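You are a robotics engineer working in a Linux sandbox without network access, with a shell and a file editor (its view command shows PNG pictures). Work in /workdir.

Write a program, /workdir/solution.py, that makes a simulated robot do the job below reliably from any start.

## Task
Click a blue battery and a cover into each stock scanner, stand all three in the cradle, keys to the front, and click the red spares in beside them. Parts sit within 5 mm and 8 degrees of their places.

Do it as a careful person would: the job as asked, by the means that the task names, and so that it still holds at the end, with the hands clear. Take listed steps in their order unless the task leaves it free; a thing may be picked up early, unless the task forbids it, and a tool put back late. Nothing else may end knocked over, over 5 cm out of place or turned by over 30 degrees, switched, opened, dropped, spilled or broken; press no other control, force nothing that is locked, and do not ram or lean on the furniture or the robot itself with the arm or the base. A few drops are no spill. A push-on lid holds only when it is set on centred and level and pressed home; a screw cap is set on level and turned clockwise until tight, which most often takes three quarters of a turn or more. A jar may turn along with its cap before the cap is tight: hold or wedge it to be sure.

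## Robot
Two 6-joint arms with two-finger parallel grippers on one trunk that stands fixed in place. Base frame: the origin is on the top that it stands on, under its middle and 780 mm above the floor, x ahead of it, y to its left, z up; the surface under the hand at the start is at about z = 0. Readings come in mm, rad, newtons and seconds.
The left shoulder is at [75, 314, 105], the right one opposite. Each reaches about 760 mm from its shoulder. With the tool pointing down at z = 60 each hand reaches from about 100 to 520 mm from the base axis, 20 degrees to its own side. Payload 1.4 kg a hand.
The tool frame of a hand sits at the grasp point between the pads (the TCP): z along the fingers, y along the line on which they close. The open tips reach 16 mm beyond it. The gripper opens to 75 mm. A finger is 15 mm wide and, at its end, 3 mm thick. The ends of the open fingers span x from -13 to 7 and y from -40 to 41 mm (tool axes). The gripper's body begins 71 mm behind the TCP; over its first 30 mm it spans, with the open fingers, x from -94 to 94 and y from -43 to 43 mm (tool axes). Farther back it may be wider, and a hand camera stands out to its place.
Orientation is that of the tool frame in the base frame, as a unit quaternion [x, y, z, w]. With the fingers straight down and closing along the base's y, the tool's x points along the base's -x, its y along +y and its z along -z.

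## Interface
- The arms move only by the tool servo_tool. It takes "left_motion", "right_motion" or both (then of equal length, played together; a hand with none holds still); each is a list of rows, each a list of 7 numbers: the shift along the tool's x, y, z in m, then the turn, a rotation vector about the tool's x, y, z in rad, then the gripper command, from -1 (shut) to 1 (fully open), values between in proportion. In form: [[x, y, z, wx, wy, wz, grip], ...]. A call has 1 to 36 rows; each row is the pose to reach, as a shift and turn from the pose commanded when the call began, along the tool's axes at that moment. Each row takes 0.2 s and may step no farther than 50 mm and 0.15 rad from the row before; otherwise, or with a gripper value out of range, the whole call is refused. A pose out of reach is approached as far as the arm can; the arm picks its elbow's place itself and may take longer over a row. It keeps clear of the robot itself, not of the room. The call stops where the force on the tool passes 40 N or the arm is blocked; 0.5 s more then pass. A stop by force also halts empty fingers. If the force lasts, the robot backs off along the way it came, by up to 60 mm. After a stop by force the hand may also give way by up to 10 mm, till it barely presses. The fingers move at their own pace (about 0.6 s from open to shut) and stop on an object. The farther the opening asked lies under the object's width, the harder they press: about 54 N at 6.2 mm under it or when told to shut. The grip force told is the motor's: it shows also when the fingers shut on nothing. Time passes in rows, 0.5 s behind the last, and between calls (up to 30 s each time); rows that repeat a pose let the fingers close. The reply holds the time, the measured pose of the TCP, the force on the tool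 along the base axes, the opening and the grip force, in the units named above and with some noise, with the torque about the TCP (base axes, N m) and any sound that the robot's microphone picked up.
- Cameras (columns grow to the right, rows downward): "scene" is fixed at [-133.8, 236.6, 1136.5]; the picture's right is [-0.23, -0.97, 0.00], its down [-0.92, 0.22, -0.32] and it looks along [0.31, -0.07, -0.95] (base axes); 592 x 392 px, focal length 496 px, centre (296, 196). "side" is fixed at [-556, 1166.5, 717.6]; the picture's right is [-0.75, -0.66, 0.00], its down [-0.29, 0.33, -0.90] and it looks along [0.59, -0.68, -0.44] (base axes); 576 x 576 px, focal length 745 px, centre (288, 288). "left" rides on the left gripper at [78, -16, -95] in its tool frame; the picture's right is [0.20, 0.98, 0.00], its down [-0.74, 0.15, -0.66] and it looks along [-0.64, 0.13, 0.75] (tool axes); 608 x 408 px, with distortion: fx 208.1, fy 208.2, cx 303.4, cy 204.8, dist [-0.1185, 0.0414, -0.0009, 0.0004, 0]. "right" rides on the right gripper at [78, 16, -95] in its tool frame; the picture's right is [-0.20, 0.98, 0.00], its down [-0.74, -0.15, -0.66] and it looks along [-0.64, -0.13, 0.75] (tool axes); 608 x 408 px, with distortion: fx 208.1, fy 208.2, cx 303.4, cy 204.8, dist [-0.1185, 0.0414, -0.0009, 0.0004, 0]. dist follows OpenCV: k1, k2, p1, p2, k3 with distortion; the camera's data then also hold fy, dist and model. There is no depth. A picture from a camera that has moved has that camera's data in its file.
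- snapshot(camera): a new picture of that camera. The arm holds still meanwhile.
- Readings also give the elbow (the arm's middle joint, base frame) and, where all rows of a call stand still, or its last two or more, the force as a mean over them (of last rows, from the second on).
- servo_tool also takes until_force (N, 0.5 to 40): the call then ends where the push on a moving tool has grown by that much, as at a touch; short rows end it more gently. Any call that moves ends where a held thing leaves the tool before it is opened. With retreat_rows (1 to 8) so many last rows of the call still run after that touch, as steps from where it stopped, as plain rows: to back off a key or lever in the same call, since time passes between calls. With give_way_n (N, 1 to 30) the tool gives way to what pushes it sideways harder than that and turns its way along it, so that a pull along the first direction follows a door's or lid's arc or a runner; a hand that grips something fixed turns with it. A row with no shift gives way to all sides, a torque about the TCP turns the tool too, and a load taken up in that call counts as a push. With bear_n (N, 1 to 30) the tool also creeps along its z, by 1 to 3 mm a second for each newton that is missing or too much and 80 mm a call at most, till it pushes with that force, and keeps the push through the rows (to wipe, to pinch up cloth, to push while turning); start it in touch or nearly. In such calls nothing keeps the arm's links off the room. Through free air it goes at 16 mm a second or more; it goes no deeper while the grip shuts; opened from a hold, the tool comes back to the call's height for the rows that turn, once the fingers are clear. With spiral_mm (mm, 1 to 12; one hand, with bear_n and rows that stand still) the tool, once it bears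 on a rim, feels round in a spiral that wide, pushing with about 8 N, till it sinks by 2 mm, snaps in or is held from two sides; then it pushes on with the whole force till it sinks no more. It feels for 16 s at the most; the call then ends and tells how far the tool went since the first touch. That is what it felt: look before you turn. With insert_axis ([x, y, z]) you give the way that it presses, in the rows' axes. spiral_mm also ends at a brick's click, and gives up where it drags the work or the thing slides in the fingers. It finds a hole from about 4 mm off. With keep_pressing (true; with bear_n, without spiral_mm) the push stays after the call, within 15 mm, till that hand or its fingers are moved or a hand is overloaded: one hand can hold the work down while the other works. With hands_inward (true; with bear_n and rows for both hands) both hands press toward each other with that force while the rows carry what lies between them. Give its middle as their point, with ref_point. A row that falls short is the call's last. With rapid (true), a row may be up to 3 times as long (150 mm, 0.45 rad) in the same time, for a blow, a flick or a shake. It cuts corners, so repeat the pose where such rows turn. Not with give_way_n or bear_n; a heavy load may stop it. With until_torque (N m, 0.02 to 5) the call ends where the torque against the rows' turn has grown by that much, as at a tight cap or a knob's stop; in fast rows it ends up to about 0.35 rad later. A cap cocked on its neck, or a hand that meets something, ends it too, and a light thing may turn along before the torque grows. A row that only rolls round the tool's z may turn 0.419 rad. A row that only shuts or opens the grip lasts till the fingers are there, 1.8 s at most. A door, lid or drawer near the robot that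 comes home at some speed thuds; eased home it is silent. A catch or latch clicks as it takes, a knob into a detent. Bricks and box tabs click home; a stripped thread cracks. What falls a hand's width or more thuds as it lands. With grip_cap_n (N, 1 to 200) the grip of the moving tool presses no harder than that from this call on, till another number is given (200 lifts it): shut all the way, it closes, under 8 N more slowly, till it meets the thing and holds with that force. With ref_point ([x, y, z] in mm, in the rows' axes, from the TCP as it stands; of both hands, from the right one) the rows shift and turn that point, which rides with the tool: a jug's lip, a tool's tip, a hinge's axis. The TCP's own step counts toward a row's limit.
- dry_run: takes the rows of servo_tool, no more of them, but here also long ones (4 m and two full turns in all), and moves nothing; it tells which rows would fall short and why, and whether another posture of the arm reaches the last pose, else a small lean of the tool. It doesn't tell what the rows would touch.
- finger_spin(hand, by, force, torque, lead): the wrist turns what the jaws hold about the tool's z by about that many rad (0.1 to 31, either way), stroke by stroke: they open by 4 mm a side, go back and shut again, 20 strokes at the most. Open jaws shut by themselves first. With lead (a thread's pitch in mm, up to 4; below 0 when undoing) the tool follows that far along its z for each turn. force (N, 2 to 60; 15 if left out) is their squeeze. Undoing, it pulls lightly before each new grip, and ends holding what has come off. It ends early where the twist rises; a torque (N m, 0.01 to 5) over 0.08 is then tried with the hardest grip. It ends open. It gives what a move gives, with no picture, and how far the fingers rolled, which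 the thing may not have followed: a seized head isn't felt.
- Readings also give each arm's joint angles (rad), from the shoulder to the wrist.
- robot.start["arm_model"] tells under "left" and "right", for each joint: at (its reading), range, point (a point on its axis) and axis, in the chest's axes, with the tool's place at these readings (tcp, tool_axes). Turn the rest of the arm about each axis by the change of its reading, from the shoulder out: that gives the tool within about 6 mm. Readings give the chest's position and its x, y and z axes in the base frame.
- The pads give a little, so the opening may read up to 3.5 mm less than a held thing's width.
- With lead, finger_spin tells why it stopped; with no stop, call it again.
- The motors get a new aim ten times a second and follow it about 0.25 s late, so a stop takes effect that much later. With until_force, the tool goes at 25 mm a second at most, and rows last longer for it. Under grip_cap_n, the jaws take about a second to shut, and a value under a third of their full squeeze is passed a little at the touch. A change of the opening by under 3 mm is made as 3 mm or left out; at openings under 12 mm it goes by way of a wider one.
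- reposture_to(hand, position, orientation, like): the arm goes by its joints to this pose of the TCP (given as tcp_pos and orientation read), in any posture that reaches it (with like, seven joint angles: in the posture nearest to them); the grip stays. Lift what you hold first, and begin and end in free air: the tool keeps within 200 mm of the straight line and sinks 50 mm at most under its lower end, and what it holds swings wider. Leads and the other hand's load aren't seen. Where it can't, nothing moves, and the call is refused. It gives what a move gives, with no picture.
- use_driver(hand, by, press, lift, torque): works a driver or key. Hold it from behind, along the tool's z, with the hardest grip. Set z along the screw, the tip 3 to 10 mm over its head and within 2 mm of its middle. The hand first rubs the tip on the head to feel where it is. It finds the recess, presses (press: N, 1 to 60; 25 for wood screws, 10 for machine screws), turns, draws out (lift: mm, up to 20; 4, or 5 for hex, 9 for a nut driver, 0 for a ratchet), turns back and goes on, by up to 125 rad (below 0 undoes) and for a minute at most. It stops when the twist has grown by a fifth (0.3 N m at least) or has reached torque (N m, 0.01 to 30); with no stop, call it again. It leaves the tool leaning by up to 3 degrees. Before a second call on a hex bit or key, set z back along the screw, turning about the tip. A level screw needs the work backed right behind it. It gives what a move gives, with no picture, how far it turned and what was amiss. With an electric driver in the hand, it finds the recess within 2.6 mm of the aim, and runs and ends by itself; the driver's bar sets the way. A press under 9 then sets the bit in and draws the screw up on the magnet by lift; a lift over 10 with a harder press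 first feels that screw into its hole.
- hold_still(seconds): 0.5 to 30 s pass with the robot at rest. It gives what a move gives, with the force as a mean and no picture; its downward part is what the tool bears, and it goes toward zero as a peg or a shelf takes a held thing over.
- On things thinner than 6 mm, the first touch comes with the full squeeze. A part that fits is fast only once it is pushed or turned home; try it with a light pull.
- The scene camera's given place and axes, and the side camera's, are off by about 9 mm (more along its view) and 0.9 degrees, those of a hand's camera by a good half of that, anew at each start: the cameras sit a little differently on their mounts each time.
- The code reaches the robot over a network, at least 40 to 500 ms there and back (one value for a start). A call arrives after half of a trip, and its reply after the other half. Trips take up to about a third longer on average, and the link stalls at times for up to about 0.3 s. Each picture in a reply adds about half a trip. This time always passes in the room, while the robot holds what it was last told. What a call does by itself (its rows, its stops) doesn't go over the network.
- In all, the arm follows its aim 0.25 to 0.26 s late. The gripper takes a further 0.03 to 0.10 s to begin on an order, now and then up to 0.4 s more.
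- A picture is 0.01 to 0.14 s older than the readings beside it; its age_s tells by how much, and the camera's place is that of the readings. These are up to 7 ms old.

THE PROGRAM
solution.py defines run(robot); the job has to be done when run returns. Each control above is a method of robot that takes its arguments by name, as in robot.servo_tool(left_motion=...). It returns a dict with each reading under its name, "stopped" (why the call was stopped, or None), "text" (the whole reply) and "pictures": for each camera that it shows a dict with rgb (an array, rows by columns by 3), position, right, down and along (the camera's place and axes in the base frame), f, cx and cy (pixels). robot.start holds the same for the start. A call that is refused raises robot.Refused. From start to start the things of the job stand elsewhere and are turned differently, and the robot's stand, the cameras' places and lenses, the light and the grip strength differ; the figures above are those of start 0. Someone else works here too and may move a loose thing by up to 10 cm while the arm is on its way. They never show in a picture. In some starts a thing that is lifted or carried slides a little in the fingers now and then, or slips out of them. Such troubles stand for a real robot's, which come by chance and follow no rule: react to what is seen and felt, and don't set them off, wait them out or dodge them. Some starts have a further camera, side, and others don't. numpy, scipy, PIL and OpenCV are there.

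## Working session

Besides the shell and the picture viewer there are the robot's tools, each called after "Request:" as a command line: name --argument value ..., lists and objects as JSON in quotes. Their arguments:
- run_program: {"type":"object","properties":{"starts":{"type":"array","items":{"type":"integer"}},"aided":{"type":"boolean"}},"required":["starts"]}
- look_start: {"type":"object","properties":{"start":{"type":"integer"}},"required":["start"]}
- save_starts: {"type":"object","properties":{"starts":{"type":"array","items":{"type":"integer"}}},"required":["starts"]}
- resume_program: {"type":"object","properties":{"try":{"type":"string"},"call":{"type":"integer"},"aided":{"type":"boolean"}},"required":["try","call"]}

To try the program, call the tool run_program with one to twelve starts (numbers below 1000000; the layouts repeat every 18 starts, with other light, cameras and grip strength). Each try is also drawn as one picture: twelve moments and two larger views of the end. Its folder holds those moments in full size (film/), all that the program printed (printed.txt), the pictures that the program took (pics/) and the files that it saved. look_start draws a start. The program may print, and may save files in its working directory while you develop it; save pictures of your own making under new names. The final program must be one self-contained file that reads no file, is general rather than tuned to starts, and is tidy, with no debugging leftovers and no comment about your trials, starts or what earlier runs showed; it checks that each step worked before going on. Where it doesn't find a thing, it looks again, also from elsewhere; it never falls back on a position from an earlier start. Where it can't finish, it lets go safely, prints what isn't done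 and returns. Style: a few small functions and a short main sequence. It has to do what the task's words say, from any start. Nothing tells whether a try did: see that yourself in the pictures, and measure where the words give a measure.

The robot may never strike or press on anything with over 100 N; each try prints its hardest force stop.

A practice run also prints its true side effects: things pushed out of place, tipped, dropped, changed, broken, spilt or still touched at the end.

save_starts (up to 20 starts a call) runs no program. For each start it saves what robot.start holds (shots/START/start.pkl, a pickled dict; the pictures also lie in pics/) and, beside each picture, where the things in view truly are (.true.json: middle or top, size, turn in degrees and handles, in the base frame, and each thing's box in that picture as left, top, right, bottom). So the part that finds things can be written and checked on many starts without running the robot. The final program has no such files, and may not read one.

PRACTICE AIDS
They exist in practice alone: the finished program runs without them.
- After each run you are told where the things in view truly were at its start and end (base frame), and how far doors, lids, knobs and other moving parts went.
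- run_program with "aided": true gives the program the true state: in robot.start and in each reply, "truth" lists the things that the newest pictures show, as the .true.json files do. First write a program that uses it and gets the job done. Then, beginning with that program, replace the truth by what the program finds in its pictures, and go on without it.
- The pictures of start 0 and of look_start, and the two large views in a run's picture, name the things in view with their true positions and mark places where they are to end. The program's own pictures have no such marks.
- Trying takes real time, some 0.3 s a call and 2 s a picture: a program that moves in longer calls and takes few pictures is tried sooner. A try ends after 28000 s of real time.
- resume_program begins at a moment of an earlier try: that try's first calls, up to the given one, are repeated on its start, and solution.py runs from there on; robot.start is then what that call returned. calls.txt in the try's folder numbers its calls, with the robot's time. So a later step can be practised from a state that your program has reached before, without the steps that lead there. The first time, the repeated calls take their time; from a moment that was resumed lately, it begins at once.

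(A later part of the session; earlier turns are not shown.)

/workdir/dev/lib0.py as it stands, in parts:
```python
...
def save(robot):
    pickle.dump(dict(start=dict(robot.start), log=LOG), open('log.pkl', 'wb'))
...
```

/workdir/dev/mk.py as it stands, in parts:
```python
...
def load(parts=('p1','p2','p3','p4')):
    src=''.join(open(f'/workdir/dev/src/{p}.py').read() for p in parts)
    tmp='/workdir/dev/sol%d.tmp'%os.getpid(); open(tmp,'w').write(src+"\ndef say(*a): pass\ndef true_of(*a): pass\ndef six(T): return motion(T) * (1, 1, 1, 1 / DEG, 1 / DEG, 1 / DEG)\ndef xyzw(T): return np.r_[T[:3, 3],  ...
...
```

Request:
run_program --starts '[90,91,92,93,94,95,96,97,98,99,100,101]'

```text
start 90: the program ran to its end; ended at 1422 s after 672 calls; force stops 0; side effects: none; picture: runs/040_start90/film.png
truly, at the start (base frame, mm): stock scanner middle [425.0, 535.0, 21.0], turned -88.0 degrees; stock scanner middle [423.0, 635.0, 21.0], turned -93.0 degrees; stock scanner middle [204.0, 570.0, 21.0], turned -84.0 degrees; scanner battery middle [217.0, -160.0, 15.0], turned -87.0 degrees; scanner battery middle [219.0, -240.0, 15.0], turned -94.0 degrees; scanner battery middle [291.0, -174.0, 15.0], turned 49.0 degrees; spare battery middle [301.0, -240.0, 18.0], turned -92.0 degrees; spare battery middle [381.0, -160.0, 18.0], turned -85.0 degrees; battery cover middle [381.0, -245.0, 17.0], turned -90.0 degrees; battery cover middle [467.0, -162.0, 17.0], turned -90.0 degrees; battery cover middle [469.0, -245.0, 17.0], turned -90.0 degrees; rubber stamp middle [250.0, -320.0, 39.0], turned -90.0 degrees; price checker middle [612.0, -345.0, 104.0], turned -90.0 degrees; block of goods-in forms middle [265.0, -460.0, 5.0], turned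 -90.0 degrees; scanner cradle middle [243.0, 270.0, 30.0], turned -90.0 degrees; ticket printer switch middle [525.0, -524.0, 103.0], slid to 0.0 (shut 0.0, open 14.0)
truly, at the end (base frame, mm): stock scanner middle [245.0, 330.0, 95.0], turned -90.0 degrees; stock scanner middle [250.0, 256.0, 95.0], turned -90.0 degrees; stock scanner middle [246.0, 405.0, 95.0], turned -90.0 degrees; scanner battery middle [260.0, 405.0, 107.0], turned 90.0 degrees; scanner battery middle [260.0, 330.0, 107.0], turned 90.0 degrees; spare battery middle [243.0, 121.0, 30.0], turned 90.0 degrees; spare battery middle [243.0, 183.0, 30.0], turned -90.0 degrees; battery cover middle [262.0, 330.0, 107.0], turned 90.0 degrees; battery cover middle [267.0, 256.0, 106.0], turned 90.0 degrees; battery cover middle [262.0, 405.0, 107.0], turned 90.0 degrees; rubber stamp middle [250.0, -320.0, 39.0], turned -90.0 degrees; block of goods-in forms middle [265.0, -460.0, 5.0], turned -90.0 degrees; scanner cradle middle [243.0, 271.0, 30.0], turned -90.0 degrees; price checker switch middle [610.0, -338.0, 210.0], slid to 0.0 (shut 0.0, open 14.0); price checker middle [612.0, -345.0, 104.0], turned -90.0 degrees; ticket printer switch middle [525.0, -524.0, 103.0], slid to 0.0 (shut 0.0, open 14.0)
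truly, parts that move: ticket printer switch slides from 0 (shut) to 14 (open) mm: 0 at the start, 0 to 0 on the way, 0 at the end; price checker switch slides from 0 (shut) to 14 (open) mm: 0 at the start, 0 to 0 on the way, 0 at the end; flip lid turns from 0 (shut) to 165 (open) degrees: -0 at the start, -0 to -0 on the way, 0 at the end; flip lid turns from 0 (shut) to 165 (open) degrees: 0 at the start, 0 to 0 on the way, 0 at the end; flip lid turns from 0 (shut) to 165 (open) degrees: 0 at the start, 0 to 0 on the way, 0 at the end; kitchen scale tare button slides from 0 (shut) to 2 (open) mm: -0 at the start, -0 to -0 on the way, -0 at the end; top drawer unit drawer slides from 0 (shut) to 455 (open) mm: 0 at the start, 0 to 0 on the way, 0 at the end
All done.

start 91: the program ran to its end; ended at 1123 s after 658 calls; force stops 0; side effects: none; picture: runs/040_start91/film.png
truly, at the start (base frame, mm): stock scanner middle [425.0, 485.0, 21.0], turned -88.0 degrees; stock scanner middle [423.0, 585.0, 21.0], turned -93.0 degrees; stock scanner middle [207.0, 516.0, 21.0], turned 53.0 degrees; scanner battery middle [217.0, -210.0, 15.0], turned -87.0 degrees; scanner battery middle [219.0, -290.0, 15.0], turned -94.0 degrees; scanner battery middle [281.0, -229.0, 15.0], turned 8.0 degrees; spare battery middle [301.0, -290.0, 18.0], turned -92.0 degrees; spare battery middle [381.0, -210.0, 18.0], turned -85.0 degrees; battery cover middle [381.0, -295.0, 17.0], turned -90.0 degrees; battery cover middle [467.0, -212.0, 17.0], turned -90.0 degrees; battery cover middle [469.0, -295.0, 17.0], turned -90.0 degrees; scanner cradle middle [243.0, 220.0, 30.0], turned -90.0 degrees; leaflet middle [430.0, 224.0, 133.0], turned -89.0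 degrees; kit board middle [345.0, 150.0, 4.0], turned -90.0 degrees; rubber stamp middle [250.0, -370.0, 39.0], turned -90.0 degrees; price checker middle [612.0, -395.0, 104.0], turned -90.0 degrees
truly, at the end (base frame, mm): stock scanner middle [246.0, 281.0, 95.0], turned -90.0 degrees; stock scanner middle [248.0, 206.0, 95.0], turned -90.0 degrees; stock scanner middle [246.0, 354.0, 95.0], turned -90.0 degrees; scanner battery middle [260.0, 354.0, 107.0], turned 90.0 degrees; scanner battery middle [261.0, 281.0, 107.0], turned -90.0 degrees; scanner battery middle [263.0, 206.0, 107.0], turned -90.0 degrees; spare battery middle [243.0, 70.0, 30.0], turned -90.0 degrees; spare battery middle [243.0, 132.0, 30.0], turned -90.0 degrees; battery cover middle [263.0, 281.0, 107.0], turned 90.0 degrees; battery cover middle [265.0, 206.0, 107.0], turned 90.0 degrees; battery cover middle [262.0, 354.0, 107.0], turned 90.0 degrees; rubber stamp middle [250.0, -370.0, 39.0], turned -90.0 degrees; block of goods-in forms middle [265.0, -510.0, 5.0], turned -90.0 degrees; lab beaker middle [395.0, 675.0, 48.0], turned -180.0 degrees; scanner cradle middle [243.0, 220.0, 30.0], turned -90.0 degrees; price checker switch middle [610.0, -388.0, 210.0], slid to 0.0 (shut 0.0, open 14.0)
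truly, parts that move: price checker switch slides from 0 (shut) to 14 (open) mm: 0 at the start, 0 to 0 on the way, 0 at the end; flip lid turns from 0 (shut) to 165 (open) degrees: -0 at the start, -0 to -0 on the way, -0 at the end; flip lid turns from 0 (shut) to 165 (open) degrees: -0 at the start, -0 to -0 on the way, -0 at the end; kitchen scale tare button slides from 0 (shut) to 2 (open) mm: -0 at the start, -0 to -0 on the way, -0 at the end; flip lid turns from 0 (shut) to 165 (open) degrees: 0 at the start, 0 to 0 on the way, 0 at the end; flip lid turns from 0 (shut) to 165 (open) degrees: 0 at the start, 0 to 0 on the way, 0 at the end; flip lid turns from 0 (shut) to 165 (open) degrees: 0 at the start, 0 to 0 on the way, 0 at the end; top drawer unit drawer slides from 0 (shut) to 455 (open) mm: 0 at the start, 0 to 0 on the way, 0 at the end
fit: the blue battery is not in the fingers
All done.

start 92: the program ran to its end; ended at 1298 s after 741 calls; force stops 0; side effects: none; picture: runs/040_start92/film.png
truly, at the start (base frame, mm): stock scanner middle [425.0, 535.0, 21.0], turned -88.0 degrees; stock scanner middle [400.0, 636.0, 21.0], turned -89.0 degrees; stock scanner middle [252.0, 602.0, 21.0], turned -4.0 degrees; scanner battery middle [229.0, -144.0, 15.0], turned 19.0 degrees; scanner battery middle [219.0, -240.0, 15.0], turned -94.0 degrees; scanner battery middle [299.0, -160.0, 15.0], turned -88.0 degrees; spare battery middle [301.0, -240.0, 18.0], turned -92.0 degrees; spare battery middle [381.0, -160.0, 18.0], turned -85.0 degrees; battery cover middle [381.0, -245.0, 17.0], turned -90.0 degrees; battery cover middle [486.0, -162.0, 17.0], turned 119.0 degrees; battery cover middle [469.0, -245.0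, 17.0], turned -90.0 degrees; rubber stamp middle [250.0, -320.0, 39.0], turned -90.0 degrees; price checker middle [612.0, -345.0, 104.0], turned -90.0 degrees; price checker switch middle [610.0, -338.0, 210.0], slid to 0.0 (shut 0.0, open 14.0); block of goods-in forms middle [265.0, -460.0, 5.0], turned -90.0 degrees; scanner cradle middle [243.0, 270.0, 30.0], turned -90.0 degrees
truly, at the end (base frame, mm): stock scanner middle [246.0, 330.0, 95.0], turned -90.0 degrees; stock scanner middle [250.0, 256.0, 95.0], turned -90.0 degrees; stock scanner middle [245.0, 405.0, 95.0], turned -90.0 degrees; scanner battery middle [260.0, 330.0, 107.0], turned 90.0 degrees; scanner battery middle [260.0, 405.0, 107.0], turned 90.0 degrees; spare battery middle [243.0, 120.0, 30.0], turned -90.0 degrees; spare battery middle [243.0, 182.0, 30.0], turned -90.0 degrees; battery cover middle [262.0, 330.0, 107.0], turned 90.0 degrees; battery cover middle [267.0, 256.0, 106.0], turned -90.0 degrees; battery cover middle [262.0, 405.0, 107.0], turned 90.0 degrees; rubber stamp middle [250.0, -320.0, 39.0], turned -90.0 degrees; block of goods-in forms middle [265.0, -460.0, 5.0], turned -90.0 degrees; scanner cradle middle [243.0, 270.0, 30.0], turned -90.0 degrees; price checker switch middle [610.0, -338.0, 210.0], slid to 0.0 (shut 0.0, open 14.0); price checker middle [612.0, -345.0, 104.0], turned -90.0 degrees; lab beaker middle [395.0, 725.0, 48.0], turned -180.0 degrees
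truly, parts that move: price checker switch slides from 0 (shut) to 14 (open) mm: 0 at the start, 0 to 0 on the way, 0 at the end; ticket printer switch slides from 0 (shut) to 14 (open) mm: 0 at the start, 0 to 0 on the way, 0 at the end; flip lid turns from 0 (shut) to 165 (open) degrees: -0 at the start, -0 to -0 on the way, 0 at the end; kitchen scale tare button slides from 0 (shut) to 2 (open) mm: -0 at the start, -0 to -0 on the way, -0 at the end; flip lid turns from 0 (shut) to 165 (open) degrees: 0 at the start, 0 to 0 on the way, 0 at the end; flip lid turns from 0 (shut) to 165 (open) degrees: 0 at the start, 0 to 0 on the way, 0 at the end
fit: the cover does not click
add_spare: the red spare does not click
All done.

start 93: the program ran to its end; ended at 1456 s after 673 calls; force stops 0; side effects: none; picture: runs/040_start93/film.png
truly, at the start (base frame, mm): stock scanner middle [425.0, 535.0, 21.0], turned -88.0 degrees; stock scanner middle [423.0, 635.0, 21.0], turned -93.0 degrees; stock scanner middle [263.0, 585.0, 21.0], turned -89.0 degrees; scanner battery middle [217.0, -160.0, 15.0], turned -87.0 degrees; scanner battery middle [219.0, -240.0, 15.0], turned -94.0 degrees; scanner battery middle [299.0, -160.0, 15.0], turned -88.0 degrees; spare battery middle [301.0, -240.0, 18.0], turned -92.0 degrees; spare battery middle [381.0, -160.0, 18.0], turned -85.0 degrees; battery cover middle [381.0, -245.0, 17.0], turned -90.0 degrees; battery cover middle [467.0, -162.0, 17.0], turned -90.0 degrees; battery cover middle [469.0, -245.0, 17.0], turned -90.0 degrees; rubber stamp middle [250.0, -320.0, 39.0], turned -90.0 degrees; price checker middle [612.0, -345.0, 104.0], turned -90.0 degrees; scanner cradle middle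 [243.0, 270.0, 30.0], turned -90.0 degrees; block of goods-in forms middle [265.0, -460.0, 5.0], turned -90.0 degrees; shampoo bottle middle [655.0, -181.0, 160.0], turned -88.0 degrees
truly, at the end (base frame, mm): stock scanner middle [250.0, 330.0, 95.0], turned -90.0 degrees; stock scanner middle [250.0, 256.0, 95.0], turned -90.0 degrees; stock scanner middle [246.0, 405.0, 95.0], turned -90.0 degrees; scanner battery middle [260.0, 405.0, 107.0], turned 90.0 degrees; scanner battery middle [265.0, 330.0, 106.0], turned 90.0 degrees; scanner battery middle [265.0, 256.0, 106.0], turned 90.0 degrees; spare battery middle [243.0, 120.0, 30.0], turned 89.0 degrees; spare battery middle [243.0, 182.0, 30.0], turned -90.0 degrees; battery cover middle [267.0, 330.0, 106.0], turned 90.0 degrees; battery cover middle [267.0, 256.0, 106.0], turned 90.0 degrees; battery cover middle [262.0, 405.0, 107.0], turned 90.0 degrees; rubber stamp middle [250.0, -320.0, 39.0], turned -90.0 degrees; block of goods-in forms middle [265.0, -460.0, 5.0], turned -90.0 degrees; scanner cradle middle [243.0, 270.0, 30.0], turned -90.0 degrees; price checker middle [612.0, -345.0, 104.0], turned -90.0 degrees; lab beaker middle [395.0, 725.0, 48.0], turned -180.0 degrees
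truly, parts that move: price checker switch slides from 0 (shut) to 14 (open) mm: 0 at the start, 0 to 0 on the way, 0 at the end; flip lid turns from 0 (shut) to 165 (open) degrees: -0 at the start, -0 to -0 on the way, 0 at the end; kitchen scale tare button slides from 0 (shut) to 2 (open) mm: -0 at the start, -0 to -0 on the way, -0 at the end; ticket printer switch slides from 0 (shut) to 14 (open) mm: 0 at the start, 0 to 0 on the way, 0 at the end
fit: the cover does not click
add_spare: the red spare is not in the fingers
All done.

start 94: the program ran to its end; ended at 973 s after 597 calls; force stops 0; side effects: none; picture: runs/040_start94/film.png
truly, at the start (base frame, mm): stock scanner middle [425.0, 535.0, 21.0], turned -88.0 degrees; stock scanner middle [423.0, 635.0, 21.0], turned -93.0 degrees; stock scanner middle [208.0, 576.0, 21.0], turned -149.0 degrees; scanner battery middle [228.0, -149.0, 15.0], turned 92.0 degrees; scanner battery middle [206.0, -241.0, 15.0], turned -31.0 degrees; scanner battery middle [299.0, -160.0, 15.0], turned -88.0 degrees; spare battery middle [301.0, -240.0, 18.0], turned -92.0 degrees; spare battery middle [381.0, -160.0, 18.0], turned -85.0 degrees; battery cover middle [389.0, -243.0, 17.0], turned 11.0 degrees; battery cover middle [482.0, -151.0, 17.0], turned 27.0 degrees; battery cover middle [469.0, -245.0, 17.0], turned -90.0 degrees; rubber stamp middle [250.0, -320.0, 39.0], turned -90.0 degrees; price checker middle [612.0, -345.0, 104.0], turned -90.0 degrees; scanner cradle middle [243.0, 270.0, 30.0], turned -90.0 degrees; block of goods-in forms middle [265.0, -460.0, 5.0], turned -90.0 degrees; ticket printer switch middle [525.0, -524.0, 103.0], slid to 0.0 (shut 0.0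, open 14.0)
truly, at the end (base frame, mm): stock scanner middle [246.0, 330.0, 95.0], turned -90.0 degrees; stock scanner middle [245.0, 256.0, 95.0], turned -90.0 degrees; stock scanner middle [246.0, 406.0, 95.0], turned -90.0 degrees; scanner battery middle [260.0, 256.0, 107.0], turned -90.0 degrees; scanner battery middle [261.0, 406.0, 107.0], turned 90.0 degrees; spare battery middle [243.0, 120.0, 30.0], turned 90.0 degrees; spare battery middle [243.0, 182.0, 30.0], turned -90.0 degrees; battery cover middle [263.0, 330.0, 107.0], turned -90.0 degrees; battery cover middle [262.0, 256.0, 107.0], turned 90.0 degrees; battery cover middle [263.0, 406.0, 107.0], turned 90.0 degrees; rubber stamp middle [250.0, -320.0, 39.0], turned -90.0 degrees; block of goods-in forms middle [265.0, -460.0, 5.0], turned -90.0 degrees; scanner cradle middle [243.0, 270.0, 30.0], turned -90.0 degrees; lab beaker middle [395.0, 725.0, 48.0], turned -180.0 degrees; price checker switch middle [610.0, -338.0, 210.0], slid to 0.0 (shut 0.0, open 14.0); price checker middle [612.0, -345.0, 104.0], turned -90.0 degrees
truly, parts that move: ticket printer switch slides from 0 (shut) to 14 (open) mm: 0 at the start, 0 to 0 on the way, 0 at the end; price checker switch slides from 0 (shut) to 14 (open) mm: 0 at the start, 0 to 0 on the way, 0 at the end; flip lid turns from 0 (shut) to 165 (open) degrees: -0 at the start, -0 to -0 on the way, 0 at the end; kitchen scale tare button slides from 0 (shut) to 2 (open) mm: -0 at the start, -0 to -0 on the way, -0 at the end; flip lid turns from 0 (shut) to 165 (open) degrees: 0 at the start, 0 to 0 on the way, 0 at the end; flip lid turns from 0 (shut) to 165 (open) degrees: 0 at the start, 0 to 0 on the way, 0 at the end; top drawer unit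 drawer slides from 0 (shut) to 455 (open) mm: 0 at the start, 0 to 0 on the way, 0 at the end
All done.

start 95: the program ran to its end; ended at 949 s after 540 calls; force stops 0; side effects: none; picture: runs/040_start95/film.png
truly, at the start (base frame, mm): stock scanner middle [425.0, 535.0, 21.0], turned -88.0 degrees; stock scanner middle [423.0, 635.0, 21.0], turned -93.0 degrees; stock scanner middle [203.0, 600.0, 21.0], turned -48.0 degrees; scanner battery middle [217.0, -160.0, 15.0], turned -87.0 degrees; scanner battery middle [229.0, -236.0, 15.0], turned -150.0 degrees; scanner battery middle [303.0, -170.0, 15.0], turned 87.0 degrees; spare battery middle [301.0, -240.0, 18.0], turned -92.0 degrees; spare battery middle [381.0, -160.0, 18.0], turned -85.0 degrees; battery cover middle [381.0, -245.0, 17.0], turned -90.0 degrees; battery cover middle [467.0, -162.0, 17.0], turned -90.0 degrees; battery cover middle [469.0, -245.0, 17.0], turned -90.0 degrees; rubber stamp middle [250.0, -320.0, 39.0], turned -90.0 degrees; price checker middle [612.0, -345.0, 104.0], turned -90.0 degrees; block of goods-in forms middle [265.0, -460.0, 5.0], turned -90.0 degrees; scanner cradle middle [243.0, 270.0, 30.0], turned -90.0 degrees; ticket printer switch middle [525.0, -524.0, 103.0], slid to 0.0 (shut 0.0, open 14.0)
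truly, at the end (base frame, mm): stock scanner middle [245.0, 330.0, 95.0], turned -90.0 degrees; stock scanner middle [246.0, 256.0, 95.0], turned -90.0 degrees; stock scanner middle [246.0, 405.0, 95.0], turned -90.0 degrees; scanner battery middle [260.0, 405.0, 107.0], turned 90.0 degrees; scanner battery middle [260.0, 330.0, 107.0], turned -90.0 degrees; scanner battery middle [260.0, 256.0, 107.0], turned -90.0 degrees; spare battery middle [243.0, 120.0, 30.0], turned 90.0 degrees; spare battery middle [243.0, 182.0, 30.0], turned -90.0 degrees; battery cover middle [262.0, 330.0, 107.0], turned 90.0 degrees; battery cover middle [262.0, 256.0, 107.0], turned 90.0 degrees; battery cover middle [262.0, 405.0, 107.0], turned 90.0 degrees; rubber stamp middle [250.0, -320.0, 39.0], turned -90.0 degrees; block of goods-in forms middle [265.0, -460.0, 5.0], turned -90.0 degrees; scanner cradle middle [243.0, 270.0, 30.0], turned -90.0 degrees; price checker switch middle [610.0, -338.0, 210.0], slid to 0.0 (shut 0.0, open 14.0); price checker middle [612.0, -345.0, 104.0], turned -90.0 degrees
truly, parts that move: ticket printer switch slides from 0 (shut) to 14 (open) mm: 0 at the start, 0 to 0 on the way, 0 at the end; price checker switch slides from 0 (shut) to 14 (open) mm: 0 at the start, 0 to 0 on the way, 0 at the end; flip lid turns from 0 (shut) to 165 (open) degrees: -0 at the start, -0 to -0 on the way, 0 at the end; kitchen scale tare button slides from 0 (shut) to 2 (open) mm: -0 at the start, -0 to -0 on the way, -0 at the end; flip lid turns from 0 (shut) to 165 (open) degrees: 0 at the start, 0 to 0 on the way, 0 at the end; flip lid turns from 0 (shut) to 165 (open) degrees: 0 at the start, 0 to 0 on the way, 0 at the end; top drawer unit drawer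 slides from 0 (shut) to 455 (open) mm: 0 at the start, 0 to 0 on the way, 0 at the end
All done.

start 96: the program ran to its end; ended at 1408 s after 721 calls; force stops 0; side effects: none; picture: runs/040_start96/film.png
truly, at the start (base frame, mm): stock scanner middle [425.0, 535.0, 21.0], turned -88.0 degrees; stock scanner middle [423.0, 635.0, 21.0], turned -93.0 degrees; stock scanner middle [263.0, 585.0, 21.0], turned -89.0 degrees; scanner battery middle [217.0, -160.0, 15.0], turned -87.0 degrees; scanner battery middle [219.0, -240.0, 15.0], turned -94.0 degrees; scanner battery middle [289.0, -153.0, 15.0], turned 94.0 degrees; spare battery middle [301.0, -240.0, 18.0], turned -92.0 degrees; spare battery middle [381.0, -160.0, 18.0], turned -85.0 degrees; battery cover middle [381.0, -245.0, 17.0], turned -90.0 degrees; battery cover middle [467.0, -162.0, 17.0], turned -90.0 degrees; battery cover middle [469.0, -245.0, 17.0], turned -90.0 degrees; rubber stamp middle [250.0, -320.0, 39.0], turned -90.0 degrees; price checker middle [612.0, -345.0, 104.0], turned -90.0 degrees; price checker switch middle [610.0, -338.0, 210.0], slid to 0.0 (shut 0.0, open 14.0); block of goods-in forms middle [265.0, -460.0, 5.0], turned -90.0 degrees; ticket printer switch middle [525.0, -524.0, 103.0], slid to 0.0 (shut 0.0, open 14.0)
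truly, at the end (base frame, mm): stock scanner middle [248.0, 331.0, 95.0], turned -90.0 degrees; stock scanner middle [250.0, 256.0, 95.0], turned -90.0 degrees; stock scanner middle [248.0, 405.0, 95.0], turned -90.0 degrees; scanner battery middle [264.0, 331.0, 107.0], turned 90.0 degrees; scanner battery middle [265.0, 256.0, 106.0], turned 90.0 degrees; spare battery middle [243.0, 120.0, 30.0], turned 91.0 degrees; spare battery middle [243.0, 182.0, 30.0], turned -90.0 degrees; battery cover middle [266.0, 331.0, 106.0], turned 90.0 degrees; battery cover middle [268.0, 256.0, 105.0], turned 90.0 degrees; battery cover middle [265.0, 405.0, 107.0], turned 90.0 degrees; rubber stamp middle [250.0, -320.0, 39.0], turned -90.0 degrees; block of goods-in forms middle [265.0, -460.0, 5.0], turned -90.0 degrees; scanner cradle middle [243.0, 270.0, 30.0], turned -90.0 degrees; price checker switch middle [610.0, -338.0, 210.0], slid to 0.0 (shut 0.0, open 14.0); price checker middle [612.0, -345.0, 104.0], turned -90.0 degrees; ticket printer switch middle [525.0, -524.0, 103.0], slid to 0.0 (shut 0.0, open 14.0)
truly, parts that move: price checker switch slides from 0 (shut) to 14 (open) mm: 0 at the start, 0 to 0 on the way, 0 at the end; ticket printer switch slides from 0 (shut) to 14 (open) mm: 0 at the start, 0 to 0 on the way, 0 at the end; flip lid turns from 0 (shut) to 165 (open) degrees: -0 at the start, -0 to -0 on the way, 0 at the end; kitchen scale tare button slides from 0 (shut) to 2 (open) mm: -0 at the start, -0 to -0 on the way, -0 at the end; flip lid turns from 0 (shut) to 165 (open) degrees: 0 at the start, 0 to 0 on the way, 0 at the end; flip lid turns from 0 (shut) to 165 (open) degrees: 0 at the start, 0 to 0 on the way, 0 at the end; top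 drawer unit drawer slides from 0 (shut) to 455 (open) mm: 0 at the start, 0 to 0 on the way, 0 at the end
fit: the blue battery is not in the fingers
fit: the cover does not click
stand: the scanner with cover is not in the fingers
add_spare: the red spare is not in the fingers
add_spare: the right arm was stopped: stopped in row 3 (right hand): the arm was blocked; the commanded pose is now the measured one
All done.

start 97: the program ran to its end; ended at 1432 s after 704 calls; force stops 0; side effects: none; picture: runs/040_start97/film.png
truly, at the start (base frame, mm): stock scanner middle [425.0, 535.0, 21.0], turned -88.0 degrees; stock scanner middle [423.0, 635.0, 21.0], turned -93.0 degrees; stock scanner middle [263.0, 585.0, 21.0], turned -89.0 degrees; scanner battery middle [217.0, -160.0, 15.0], turned -87.0 degrees; scanner battery middle [219.0, -240.0, 15.0], turned -94.0 degrees; scanner battery middle [286.0, -145.0, 15.0], turned 10.0 degrees; spare battery middle [301.0, -240.0, 18.0], turned -92.0 degrees; spare battery middle [381.0, -160.0, 18.0], turned -85.0 degrees; battery cover middle [381.0, -245.0, 17.0], turned -90.0 degrees; battery cover middle [468.0, -153.0, 17.0], turned -36.0 degrees; battery cover middle [469.0, -245.0, 17.0], turned -90.0 degrees; rubber stamp middle [250.0, -320.0, 39.0], turned -90.0 degrees; price checker middle [612.0, -345.0, 104.0], turned -90.0 degrees; block of goods-in forms middle [265.0, -460.0, 5.0], turned -90.0 degrees; scanner cradle middle [243.0, 270.0, 30.0], turned -90.0 degrees; ticket printer switch middle [525.0, -524.0, 103.0], slid to 0.0 (shut 0.0, open 14.0)
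truly, at the end (base frame, mm): stock scanner middle [246.0, 331.0, 95.0], turned -90.0 degrees; stock scanner middle [250.0, 255.0, 95.0], turned -90.0 degrees; stock scanner middle [246.0, 405.0, 95.0], turned -90.0 degrees; scanner battery middle [260.0, 331.0, 107.0], turned 90.0 degrees; scanner battery middle [265.0, 255.0, 106.0], turned 90.0 degrees; scanner battery middle [260.0, 405.0, 107.0], turned -90.0 degrees; spare battery middle [243.0, 120.0, 30.0], turned -89.0 degrees; spare battery middle [243.0, 182.0, 30.0], turned -90.0 degrees; battery cover middle [262.0, 331.0, 107.0], turned 90.0 degrees; battery cover middle [268.0, 256.0, 105.0], turned 90.0 degrees; battery cover middle [262.0, 405.0, 107.0], turned 90.0 degrees; rubber stamp middle [250.0, -320.0, 39.0], turned -90.0 degrees; block of goods-in forms middle [265.0, -460.0, 5.0], turned -90.0 degrees; scanner cradle middle [243.0, 270.0, 30.0], turned -90.0 degrees; lab beaker middle [395.0, 725.0, 48.0], turned -180.0 degrees; price checker switch middle [610.0, -338.0, 210.0], slid to 0.0 (shut 0.0, open 14.0)
truly, parts that move: ticket printer switch slides from 0 (shut) to 14 (open) mm: 0 at the start, 0 to 0 on the way, 0 at the end; price checker switch slides from 0 (shut) to 14 (open) mm: 0 at the start, 0 to 0 on the way, 0 at the end; kitchen scale tare button slides from 0 (shut) to 2 (open) mm: -0 at the start, -0 to -0 on the way, -0 at the end; flip lid turns from 0 (shut) to 165 (open) degrees: 0 at the start, 0 to 0 on the way, 0 at the end; flip lid turns from 0 (shut) to 165 (open) degrees: 0 at the start, 0 to 0 on the way, 0 at the end; flip lid turns from 0 (shut) to 165 (open) degrees: 0 at the start, 0 to 0 on the way, 0 at the end; top drawer unit drawer slides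 from 0 (shut) to 455 (open) mm: 0 at the start, 0 to 0 on the way, 0 at the end
add_spare: the red spare is not in the fingers
add_spare: the red spare is not in the fingers
add_spare: the red spare is not in the fingers
All done.

start 98: the program ran to its end; ended at 1106 s after 688 calls; force stops 0; side effects: none; picture: runs/040_start98/film.png
truly, at the start (base frame, mm): stock scanner middle [425.0, 535.0, 21.0], turned -88.0 degrees; stock scanner middle [423.0, 635.0, 21.0], turned -93.0 degrees; stock scanner middle [213.0, 569.0, 21.0], turned 115.0 degrees; scanner battery middle [217.0, -160.0, 15.0], turned -87.0 degrees; scanner battery middle [219.0, -240.0, 15.0], turned -94.0 degrees; scanner battery middle [299.0, -160.0, 15.0], turned -88.0 degrees; spare battery middle [301.0, -240.0, 18.0], turned -92.0 degrees; spare battery middle [381.0, -160.0, 18.0], turned -85.0 degrees; battery cover middle [381.0, -245.0, 17.0], turned -90.0 degrees; battery cover middle [467.0, -162.0, 17.0], turned -90.0 degrees; battery cover middle [469.0, -245.0, 17.0], turned -90.0 degrees; rubber stamp middle [250.0, -320.0, 39.0], turned -90.0 degrees; price checker middle [612.0, -345.0, 104.0], turned -90.0 degrees; block of goods-in forms middle [265.0, -460.0, 5.0], turned -90.0 degrees; scanner cradle middle [243.0, 270.0, 30.0], turned -90.0 degrees; ticket printer switch middle [525.0, -524.0, 103.0], slid to 0.0 (shut 0.0, open 14.0)
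truly, at the end (base frame, mm): stock scanner middle [249.0, 329.0, 95.0], turned -90.0 degrees; stock scanner middle [245.0, 256.0, 95.0], turned -90.0 degrees; stock scanner middle [246.0, 405.0, 95.0], turned -90.0 degrees; scanner battery middle [260.0, 405.0, 107.0], turned 90.0 degrees; scanner battery middle [260.0, 256.0, 107.0], turned 90.0 degrees; spare battery middle [243.0, 120.0, 30.0], turned 90.0 degrees; spare battery middle [243.0, 182.0, 30.0], turned -90.0 degrees; battery cover middle [266.0, 329.0, 106.0], turned 90.0 degrees; battery cover middle [262.0, 256.0, 107.0], turned 90.0 degrees; battery cover middle [262.0, 405.0, 107.0], turned 90.0 degrees; rubber stamp middle [250.0, -320.0, 39.0], turned -90.0 degrees; block of goods-in forms middle [265.0, -460.0, 5.0], turned -90.0 degrees; scanner cradle middle [243.0, 270.0, 30.0], turned -90.0 degrees; ticket printer switch middle [525.0, -524.0, 103.0], slid to 0.0 (shut 0.0, open 14.0); lab beaker middle [395.0, 725.0, 48.0], turned -180.0 degrees; price checker switch middle [610.0, -338.0, 210.0], slid to 0.0 (shut 0.0, open 14.0)
truly, parts that move: ticket printer switch slides from 0 (shut) to 14 (open) mm: 0 at the start, 0 to 0 on the way, 0 at the end; kitchen scale tare button slides from 0 (shut) to 2 (open) mm: -0 at the start, -0 to -0 on the way, -0 at the end; flip lid turns from 0 (shut) to 165 (open) degrees: 0 at the start, 0 to 0 on the way, 0 at the end; top drawer unit drawer slides from 0 (shut) to 455 (open) mm: 0 at the start, 0 to 0 on the way, 0 at the end; price checker switch slides from 0 (shut) to 14 (open) mm: 0 at the start, 0 to 0 on the way, 0 at the end
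fit: the blue battery does not click
All done.

start 99: the program ran to its end; ended at 1112 s after 595 calls; force stops 0; side effects: none; picture: runs/040_start99/film.png
truly, at the start (base frame, mm): stock scanner middle [425.0, 535.0, 21.0], turned -88.0 degrees; stock scanner middle [423.0, 635.0, 21.0], turned -93.0 degrees; stock scanner middle [217.0, 601.0, 21.0], turned 53.0 degrees; scanner battery middle [217.0, -160.0, 15.0], turned -87.0 degrees; scanner battery middle [226.0, -231.0, 15.0], turned 154.0 degrees; scanner battery middle [314.0, -143.0, 15.0], turned 12.0 degrees; spare battery middle [301.0, -240.0, 18.0], turned -92.0 degrees; spare battery middle [381.0, -160.0, 18.0], turned -85.0 degrees; battery cover middle [371.0, -243.0, 17.0], turned 8.0 degrees; battery cover middle [467.0, -162.0, 17.0], turned -90.0 degrees; battery cover middle [469.0, -245.0, 17.0], turned -90.0 degrees; rubber stamp middle [250.0, -320.0, 39.0], turned -90.0 degrees; price checker middle [612.0, -345.0, 104.0], turned -90.0 degrees; block of goods-in forms middle [265.0, -460.0, 5.0], turned -90.0 degrees; scanner cradle middle [243.0, 270.0, 30.0], turned -90.0 degrees; ticket printer switch middle [525.0, -524.0, 103.0], slid to 0.0 (shut 0.0, open 14.0)
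truly, at the end (base frame, mm): stock scanner middle [250.0, 331.0, 95.0], turned -90.0 degrees; stock scanner middle [245.0, 255.0, 95.0], turned -91.0 degrees; stock scanner middle [250.0, 405.0, 95.0], turned -90.0 degrees; scanner battery middle [265.0, 405.0, 106.0], turned 90.0 degrees; scanner battery middle [260.0, 255.0, 107.0], turned -91.0 degrees; scanner battery middle [265.0, 331.0, 106.0], turned 90.0 degrees; spare battery middle [243.0, 120.0, 30.0], turned 91.0 degrees; spare battery middle [243.0, 182.0, 30.0], turned -90.0 degrees; battery cover middle [267.0, 331.0, 106.0], turned 90.0 degrees; battery cover middle [262.0, 255.0, 107.0], turned 89.0 degrees; battery cover middle [267.0, 405.0, 106.0], turned 90.0 degrees; rubber stamp middle [250.0, -320.0, 39.0], turned -90.0 degrees; block of goods-in forms middle [265.0, -460.0, 5.0], turned -90.0 degrees; scanner cradle middle [243.0, 270.0, 30.0], turned -90.0 degrees; price checker switch middle [610.0, -338.0, 210.0], slid to 0.0 (shut 0.0, open 14.0); lab beaker middle [395.0, 725.0, 48.0], turned -180.0 degrees
truly, parts that move: ticket printer switch slides from 0 (shut) to 14 (open) mm: 0 at the start, 0 to 0 on the way, 0 at the end; price checker switch slides from 0 (shut) to 14 (open) mm: 0 at the start, 0 to 0 on the way, 0 at the end; flip lid turns from 0 (shut) to 165 (open) degrees: -0 at the start, -0 to -0 on the way, 0 at the end; kitchen scale tare button slides from 0 (shut) to 2 (open) mm: -0 at the start, -0 to -0 on the way, -0 at the end; flip lid turns from 0 (shut) to 165 (open) degrees: 0 at the start, 0 to 0 on the way, 0 at the end; flip lid turns from 0 (shut) to 165 (open) degrees: 0 at the start, 0 to 0 on the way, 0 at the end; top drawer unit drawer slides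 from 0 (shut) to 455 (open) mm: 0 at the start, 0 to 0 on the way, 0 at the end
All done.

start 100: the program ran to its end; ended at 1225 s after 707 calls; force stops 0; side effects: none; picture: runs/040_start100/film.png
truly, at the start (base frame, mm): stock scanner middle [425.0, 535.0, 21.0], turned -88.0 degrees; stock scanner middle [423.0, 635.0, 21.0], turned -93.0 degrees; stock scanner middle [208.0, 593.0, 21.0], turned -66.0 degrees; scanner battery middle [215.0, -147.0, 15.0], turned 86.0 degrees; scanner battery middle [219.0, -240.0, 15.0], turned -94.0 degrees; scanner battery middle [299.0, -160.0, 15.0], turned -88.0 degrees; spare battery middle [285.0, -233.0, 18.0], turned 176.0 degrees; spare battery middle [381.0, -160.0, 18.0], turned -85.0 degrees; battery cover middle [381.0, -245.0, 17.0], turned -90.0 degrees; battery cover middle [467.0, -162.0, 17.0], turned -90.0 degrees; battery cover middle [469.0, -245.0, 17.0], turned -90.0 degrees; rubber stamp middle [250.0, -320.0, 39.0], turned -90.0 degrees; price checker middle [612.0, -345.0, 104.0], turned -90.0 degrees; scanner cradle middle [243.0, 270.0, 30.0], turned -90.0 degrees; block of goods-in forms middle [265.0, -460.0, 5.0], turned -90.0 degrees; ticket printer switch middle [525.0, -524.0, 103.0], slid to 0.0 (shut 0.0, open 14.0)
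truly, at the end (base frame, mm): stock scanner middle [246.0, 330.0, 95.0], turned -90.0 degrees; stock scanner middle [250.0, 256.0, 95.0], turned -90.0 degrees; stock scanner middle [248.0, 405.0, 95.0], turned -90.0 degrees; scanner battery middle [260.0, 330.0, 107.0], turned 90.0 degrees; scanner battery middle [263.0, 405.0, 107.0], turned 90.0 degrees; spare battery middle [243.0, 120.0, 30.0], turned 90.0 degrees; spare battery middle [243.0, 182.0, 30.0], turned -90.0 degrees; battery cover middle [262.0, 330.0, 107.0], turned 90.0 degrees; battery cover middle [268.0, 256.0, 106.0], turned 90.0 degrees; battery cover middle [265.0, 405.0, 107.0], turned 90.0 degrees; rubber stamp middle [250.0, -320.0, 39.0], turned -90.0 degrees; block of goods-in forms middle [265.0, -460.0, 5.0], turned -90.0 degrees; scanner cradle middle [243.0, 270.0, 30.0], turned -90.0 degrees; price checker switch middle [610.0, -338.0, 210.0], slid to 0.0 (shut 0.0, open 14.0); price checker middle [612.0, -345.0, 104.0], turned -90.0 degrees; lab beaker middle [395.0, 725.0, 48.0], turned -180.0 degrees
truly, parts that move: ticket printer switch slides from 0 (shut) to 14 (open) mm: 0 at the start, 0 to 0 on the way, 0 at the end; price checker switch slides from 0 (shut) to 14 (open) mm: 0 at the start, 0 to 0 on the way, 0 at the end; flip lid turns from 0 (shut) to 165 (open) degrees: -0 at the start, -0 to -0 on the way, 0 at the end; flip lid turns from 0 (shut) to 165 (open) degrees: -0 at the start, -0 to -0 on the way, -0 at the end; flip lid turns from 0 (shut) to 165 (open) degrees: -0 at the start, -0 to -0 on the way, -0 at the end; flip lid turns from 0 (shut) to 165 (open) degrees: 0 at the start, 0 to 0 on the way, 0 at the end; flip lid turns from 0 (shut) to 165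 (open) degrees: 0 at the start, 0 to 0 on the way, 0 at the end; kitchen scale tare button slides from 0 (shut) to 2 (open) mm: -0 at the start, -0 to -0 on the way, -0 at the end
add_spare: the red spare does not click
All done.

start 101: the program ran to its end; ended at 1004 s after 629 calls; force stops 0; side effects: none; picture: runs/040_start101/film.png
truly, at the start (base frame, mm): stock scanner middle [425.0, 535.0, 21.0], turned -88.0 degrees; stock scanner middle [375.0, 642.0, 21.0], turned -84.0 degrees; stock scanner middle [202.0, 600.0, 21.0], turned 71.0 degrees; scanner battery middle [217.0, -160.0, 15.0], turned -87.0 degrees; scanner battery middle [204.0, -228.0, 15.0], turned 91.0 degrees; scanner battery middle [299.0, -160.0, 15.0], turned -88.0 degrees; spare battery middle [301.0, -240.0, 18.0], turned -92.0 degrees; spare battery middle [381.0, -160.0, 18.0], turned -85.0 degrees; battery cover middle [381.0, -245.0, 17.0], turned -90.0 degrees; battery cover middle [467.0, -162.0, 17.0], turned -90.0 degrees; battery cover middle [469.0, -245.0, 17.0], turned -90.0 degrees; rubber stamp middle [250.0, -320.0, 39.0], turned -90.0 degrees; price checker middle [612.0, -345.0, 104.0], turned -90.0 degrees; block of goods-in forms middle [265.0, -460.0, 5.0], turned -90.0 degrees; ticket printer switch middle [525.0, -524.0, 103.0], slid to 0.0 (shut 0.0, open 14.0); scanner cradle middle [243.0, 270.0, 30.0], turned -90.0 degrees
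truly, at the end (base frame, mm): stock scanner middle [249.0, 330.0, 95.0], turned -90.0 degrees; stock scanner middle [250.0, 255.0, 95.0], turned -90.0 degrees; stock scanner middle [246.0, 404.0, 95.0], turned -90.0 degrees; scanner battery middle [264.0, 330.0, 106.0], turned 90.0 degrees; scanner battery middle [261.0, 404.0, 107.0], turned -90.0 degrees; scanner battery middle [266.0, 255.0, 106.0], turned 90.0 degrees; spare battery middle [243.0, 120.0, 30.0], turned 90.0 degrees; spare battery middle [243.0, 182.0, 30.0], turned -90.0 degrees; battery cover middle [266.0, 330.0, 106.0], turned 90.0 degrees; battery cover middle [268.0, 255.0, 106.0], turned 90.0 degrees; battery cover middle [263.0, 404.0, 107.0], turned 90.0 degrees; rubber stamp middle [250.0, -320.0, 39.0], turned -90.0 degrees; block of goods-in forms middle [265.0, -460.0, 5.0], turned -90.0 degrees; scanner cradle middle [243.0, 270.0, 30.0], turned -90.0 degrees; price checker switch middle [610.0, -338.0, 210.0], slid to 0.0 (shut 0.0, open 14.0); price checker middle [612.0, -345.0, 104.0], turned -90.0 degrees
truly, parts that move: ticket printer switch slides from 0 (shut) to 14 (open) mm: 0 at the start, 0 to 0 on the way, 0 at the end; price checker switch slides from 0 (shut) to 14 (open) mm: 0 at the start, 0 to 0 on the way, 0 at the end; flip lid turns from 0 (shut) to 165 (open) degrees: 0 at the start, 0 to 0 on the way, 0 at the end; flip lid turns from 0 (shut) to 165 (open) degrees: 0 at the start, 0 to 0 on the way, 0 at the end; kitchen scale tare button slides from 0 (shut) to 2 (open) mm: -0 at the start, -0 to -0 on the way, -0 at the end; flip lid turns from 0 (shut) to 165 (open) degrees: 0 at the start, 0 to 0 on the way, 0 at the end; top drawer unit drawer slides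 from 0 (shut) to 455 (open) mm: 0 at the start, 0 to 0 on the way, 0 at the end
All done.
```

```bash
cd /workdir; md5sum solution.py dev/final_c13.py; ls runs/040_start96 runs/040_start96/film; grep -n -iE "block|left the tool|press" runs/040_start96/calls.txt | cut -c1-220 | tail -12; tail -3 runs/040_start96/calls.txt | cut -c1-200
```

```text
39f3ce2fa62516167b19f48b802592dc  solution.py
39f3ce2fa62516167b19f48b802592dc  dev/final_c13.py
runs/040_start96:
calls.txt
film
film.png
pics
printed.txt
solution.py

runs/040_start96/film:
00_0s.png
01_44s.png
02_93s.png
03_149s.png
04_215s.png
05_307s.png
06_479s.png
07_687s.png
08_896s.png
09_1057s.png
10_1235s.png
11_1408s.png
719 1398.3 s servo_tool
720 1399.7 s servo_tool
721 1407.4 s servo_tool
```

View /workdir/runs/040_start96/film.png

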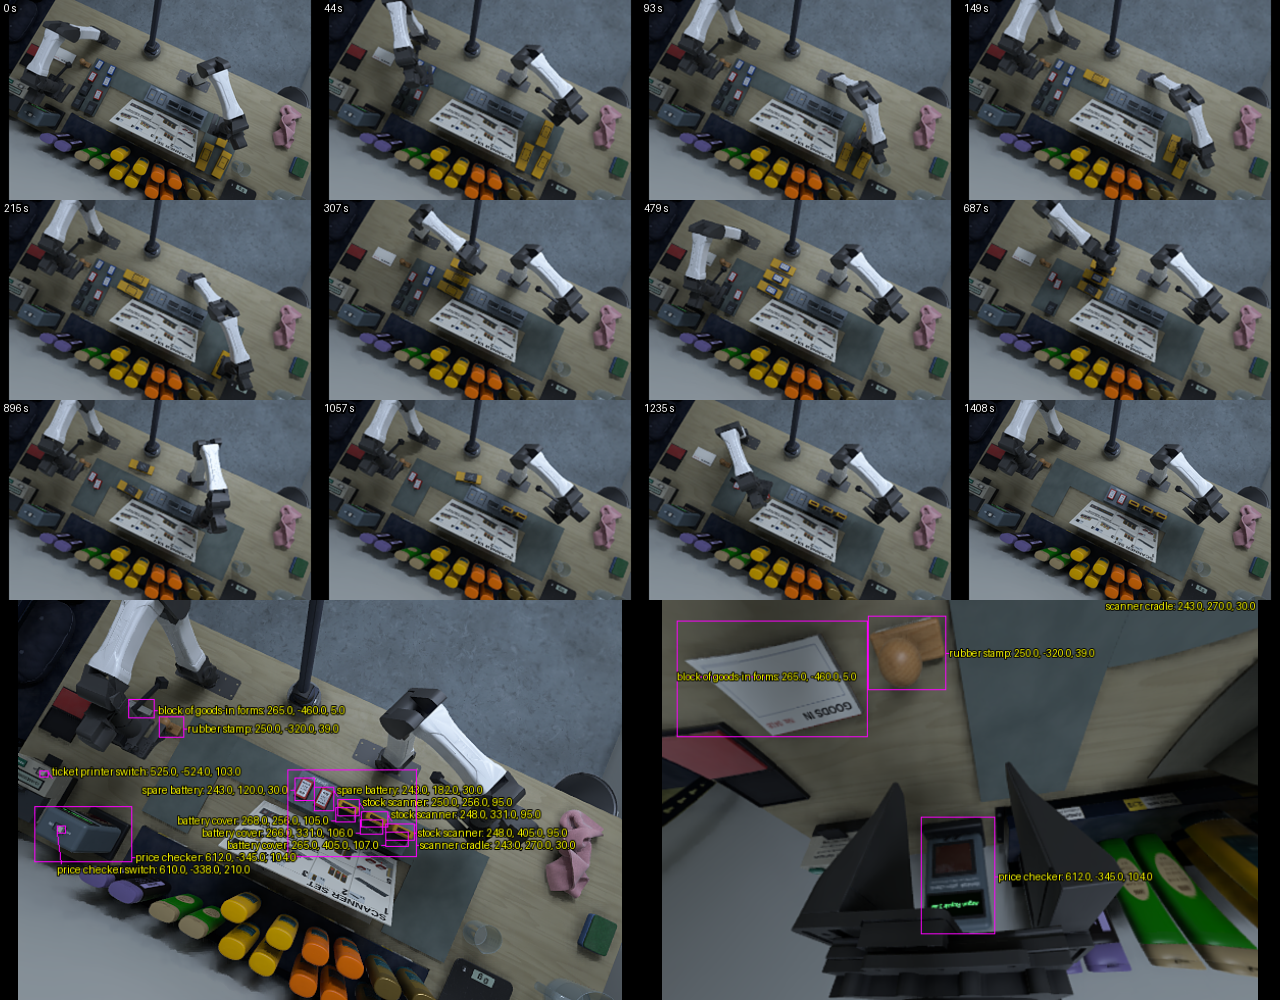

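```bash
cd /workdir/runs/040_start96; python3 - <<'EOF'
import json,glob,numpy as np
calls=[l.split() for l in open('calls.txt') if l[0].isdigit()]
snaps=[c for c in calls if c[3]=='snapshot']; js=sorted(glob.glob('pics/*.json'),key=lambda f:int(f[5:].split('_')[0]))
print(len(snaps),len(js),js[-2:])
for c,f in list(zip(snaps[::-1],js[::-1]))[:34][::-1]:
    d=json.load(open(f)); print(c[0],c[1],f[5:-5],np.round(d['position']),np.round(d['along'],2))
EOF
sed -n 630,690p calls.txt | awk '{printf "%s:%s%s ", $1,$2,($4=="snapshot"?"s":"")}'
```

```text
166 170 ['pics/757_right.json', 'pics/763_right.json']
569 1118.3 622_right [164. -23. 156.] [-0.01  0.67 -0.75]
571 1125.0 624_right [204. -98. 106.] [0.08 0.96 0.27]
575 1140.3 628_left [208. 240. 254.] [ 0.13 -0.99 -0.11]
577 1142.5 630_left [203. 214. 228.] [ 0.13 -0.99 -0.1 ]
579 1144.5 632_left [203. 199. 213.] [ 0.14 -0.99 -0.09]
581 1146.3 634_left [204. 180. 197.] [ 0.13 -0.99 -0.1 ]
588 1161.4 641_left [203. 182. 196.] [ 0.13 -0.99 -0.11]
590 1168.8 643_left [145. 243. 270.] [ 0.84  0.12 -0.53]
594 1173.5 648_left [144. 246. 258.] [ 0.84  0.13 -0.53]
599 1181.2 653_left [145. 248. 265.] [ 0.85  0.13 -0.51]
604 1193.9 658_right [ 224. -227.  173.] [ 0.67 -0.11 -0.73]
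608 1198.4 662_right [ 224. -227.  150.] [ 0.66 -0.11 -0.74]
615 1207.4 669_right [ 223. -228.  125.] [ 0.66 -0.11 -0.75]
617 1209.5 671_right [ 223. -228.  160.] [ 0.66 -0.11 -0.74]
623 1228.5 677_right [ 196. -105.  242.] [ 0.59  0.46 -0.66]
625 1235.4 680_right [ 335. -128.  215.] [-0.04  0.75 -0.66]
630 1251.0 685_right [282.  64. 168.] [ 0.37 -0.6  -0.71]
636 1267.9 691_right [387. -75. 165.] [-0.47  0.57 -0.68]
640 1272.5 695_right [382. -72. 144.] [-0.47  0.55 -0.68]
647 1280.8 702_right [380. -72. 120.] [-0.47  0.55 -0.69]
649 1282.9 704_right [381. -71. 154.] [-0.47  0.55 -0.69]
651 1287.7 706_right [313. 114. 222.] [-0.65  0.12 -0.75]
654 1291.3 709_right [314. 119. 192.] [-0.63  0.12 -0.76]
660 1298.3 715_right [315. 119. 167.] [-0.64  0.11 -0.76]
662 1300.4 717_right [314. 120. 158.] [-0.64  0.12 -0.76]
673 1326.8 729_right [ 386. -276.  117.] [ 0.02  0.97 -0.25]
676 1331.9 732_right [ 333. -304.  115.] [-0.01  0.97 -0.26]
679 1335.2 735_right [ 332. -304.   95.] [-0.01  0.97 -0.26]
687 1345.5 743_right [ 332. -304.   70.] [-0.01  0.97 -0.25]
689 1347.9 745_right [ 331. -305.  106.] [-0.01  0.97 -0.25]
691 1354.3 747_right [227.  70. 162.] [ 0.09  0.97 -0.23]
697 1361.6 753_right [229.  74. 128.] [ 0.09  0.97 -0.21]
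701 1366.4 757_right [229.  76. 105.] [ 0.1   0.97 -0.2 ]
706 1372.1 763_right [230.  76.  95.] [ 0.09  0.97 -0.21]
630:1251.0s 631:1252.5 632:1253.9 633:1262.0 634:1266.6 635:1267.7 636:1267.9s 637:1269.5 638:1270.9 639:1272.1 640:1272.5s 641:1273.9 642:1275.0 643:1276.2 644:1278.1 645:1279.3 646:1280.5 647:1280.8s 648:1282.6 649:1282.9s 650:1287.4 651:1287.7s 652:1289.7 653:1291.0 654:1291.3s 655:1293.1 656:1294.4 657:1295.6 658:1296.8 659:1298.0 660:1298.3s 661:1300.1 662:1300.4s 663:1302.0 664:1303.2 665:1304.5 666:1305.9 667:1314.0 668:1315.3 669:1316.5 670:1318.3 671:1325.2 672:1326.4 673:1326.8s 674:1330.5 675:1331.5 676:1331.9s 677:1333.5 678:1334.7 679:1335.2s 680:1336.5 681:1338.4 682:1339.6 683:1340.9 684:1342.1 685:1343.4 686:1345.2 687:1345.5s 688:1347.4 689:1347.9s 690:1354.0 
```

```bash
cd /workdir/runs/040_start96; python3 - <<'EOF'
from PIL import Image
ims=[Image.open('pics/%s_right.png'%k) for k in (680,685,691)]+[Image.open('film/10_1235s.png').resize((608,408))]
W=Image.new('RGB',(1216,816))
for k,i in enumerate(ims): W.paste(i,(608*(k%2),408*(k//2)))
W.save('/tmp/block96.png')
EOF
sed -n 622,634p calls.txt | tr '\n' ';'
```

```text
622 1228.2 s servo_tool;623 1228.5 s snapshot;624 1235.1 s servo_tool;625 1235.4 s snapshot;626 1238.9 s servo_tool;627 1246.9 s servo_tool;628 1249.7 s servo_tool;629 1250.7 s servo_tool;630 1251.0 s snapshot;631 1252.5 s servo_tool;632 1253.9 s servo_tool;633 1262.0 s servo_tool;634 1266.6 s servo_tool;
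```

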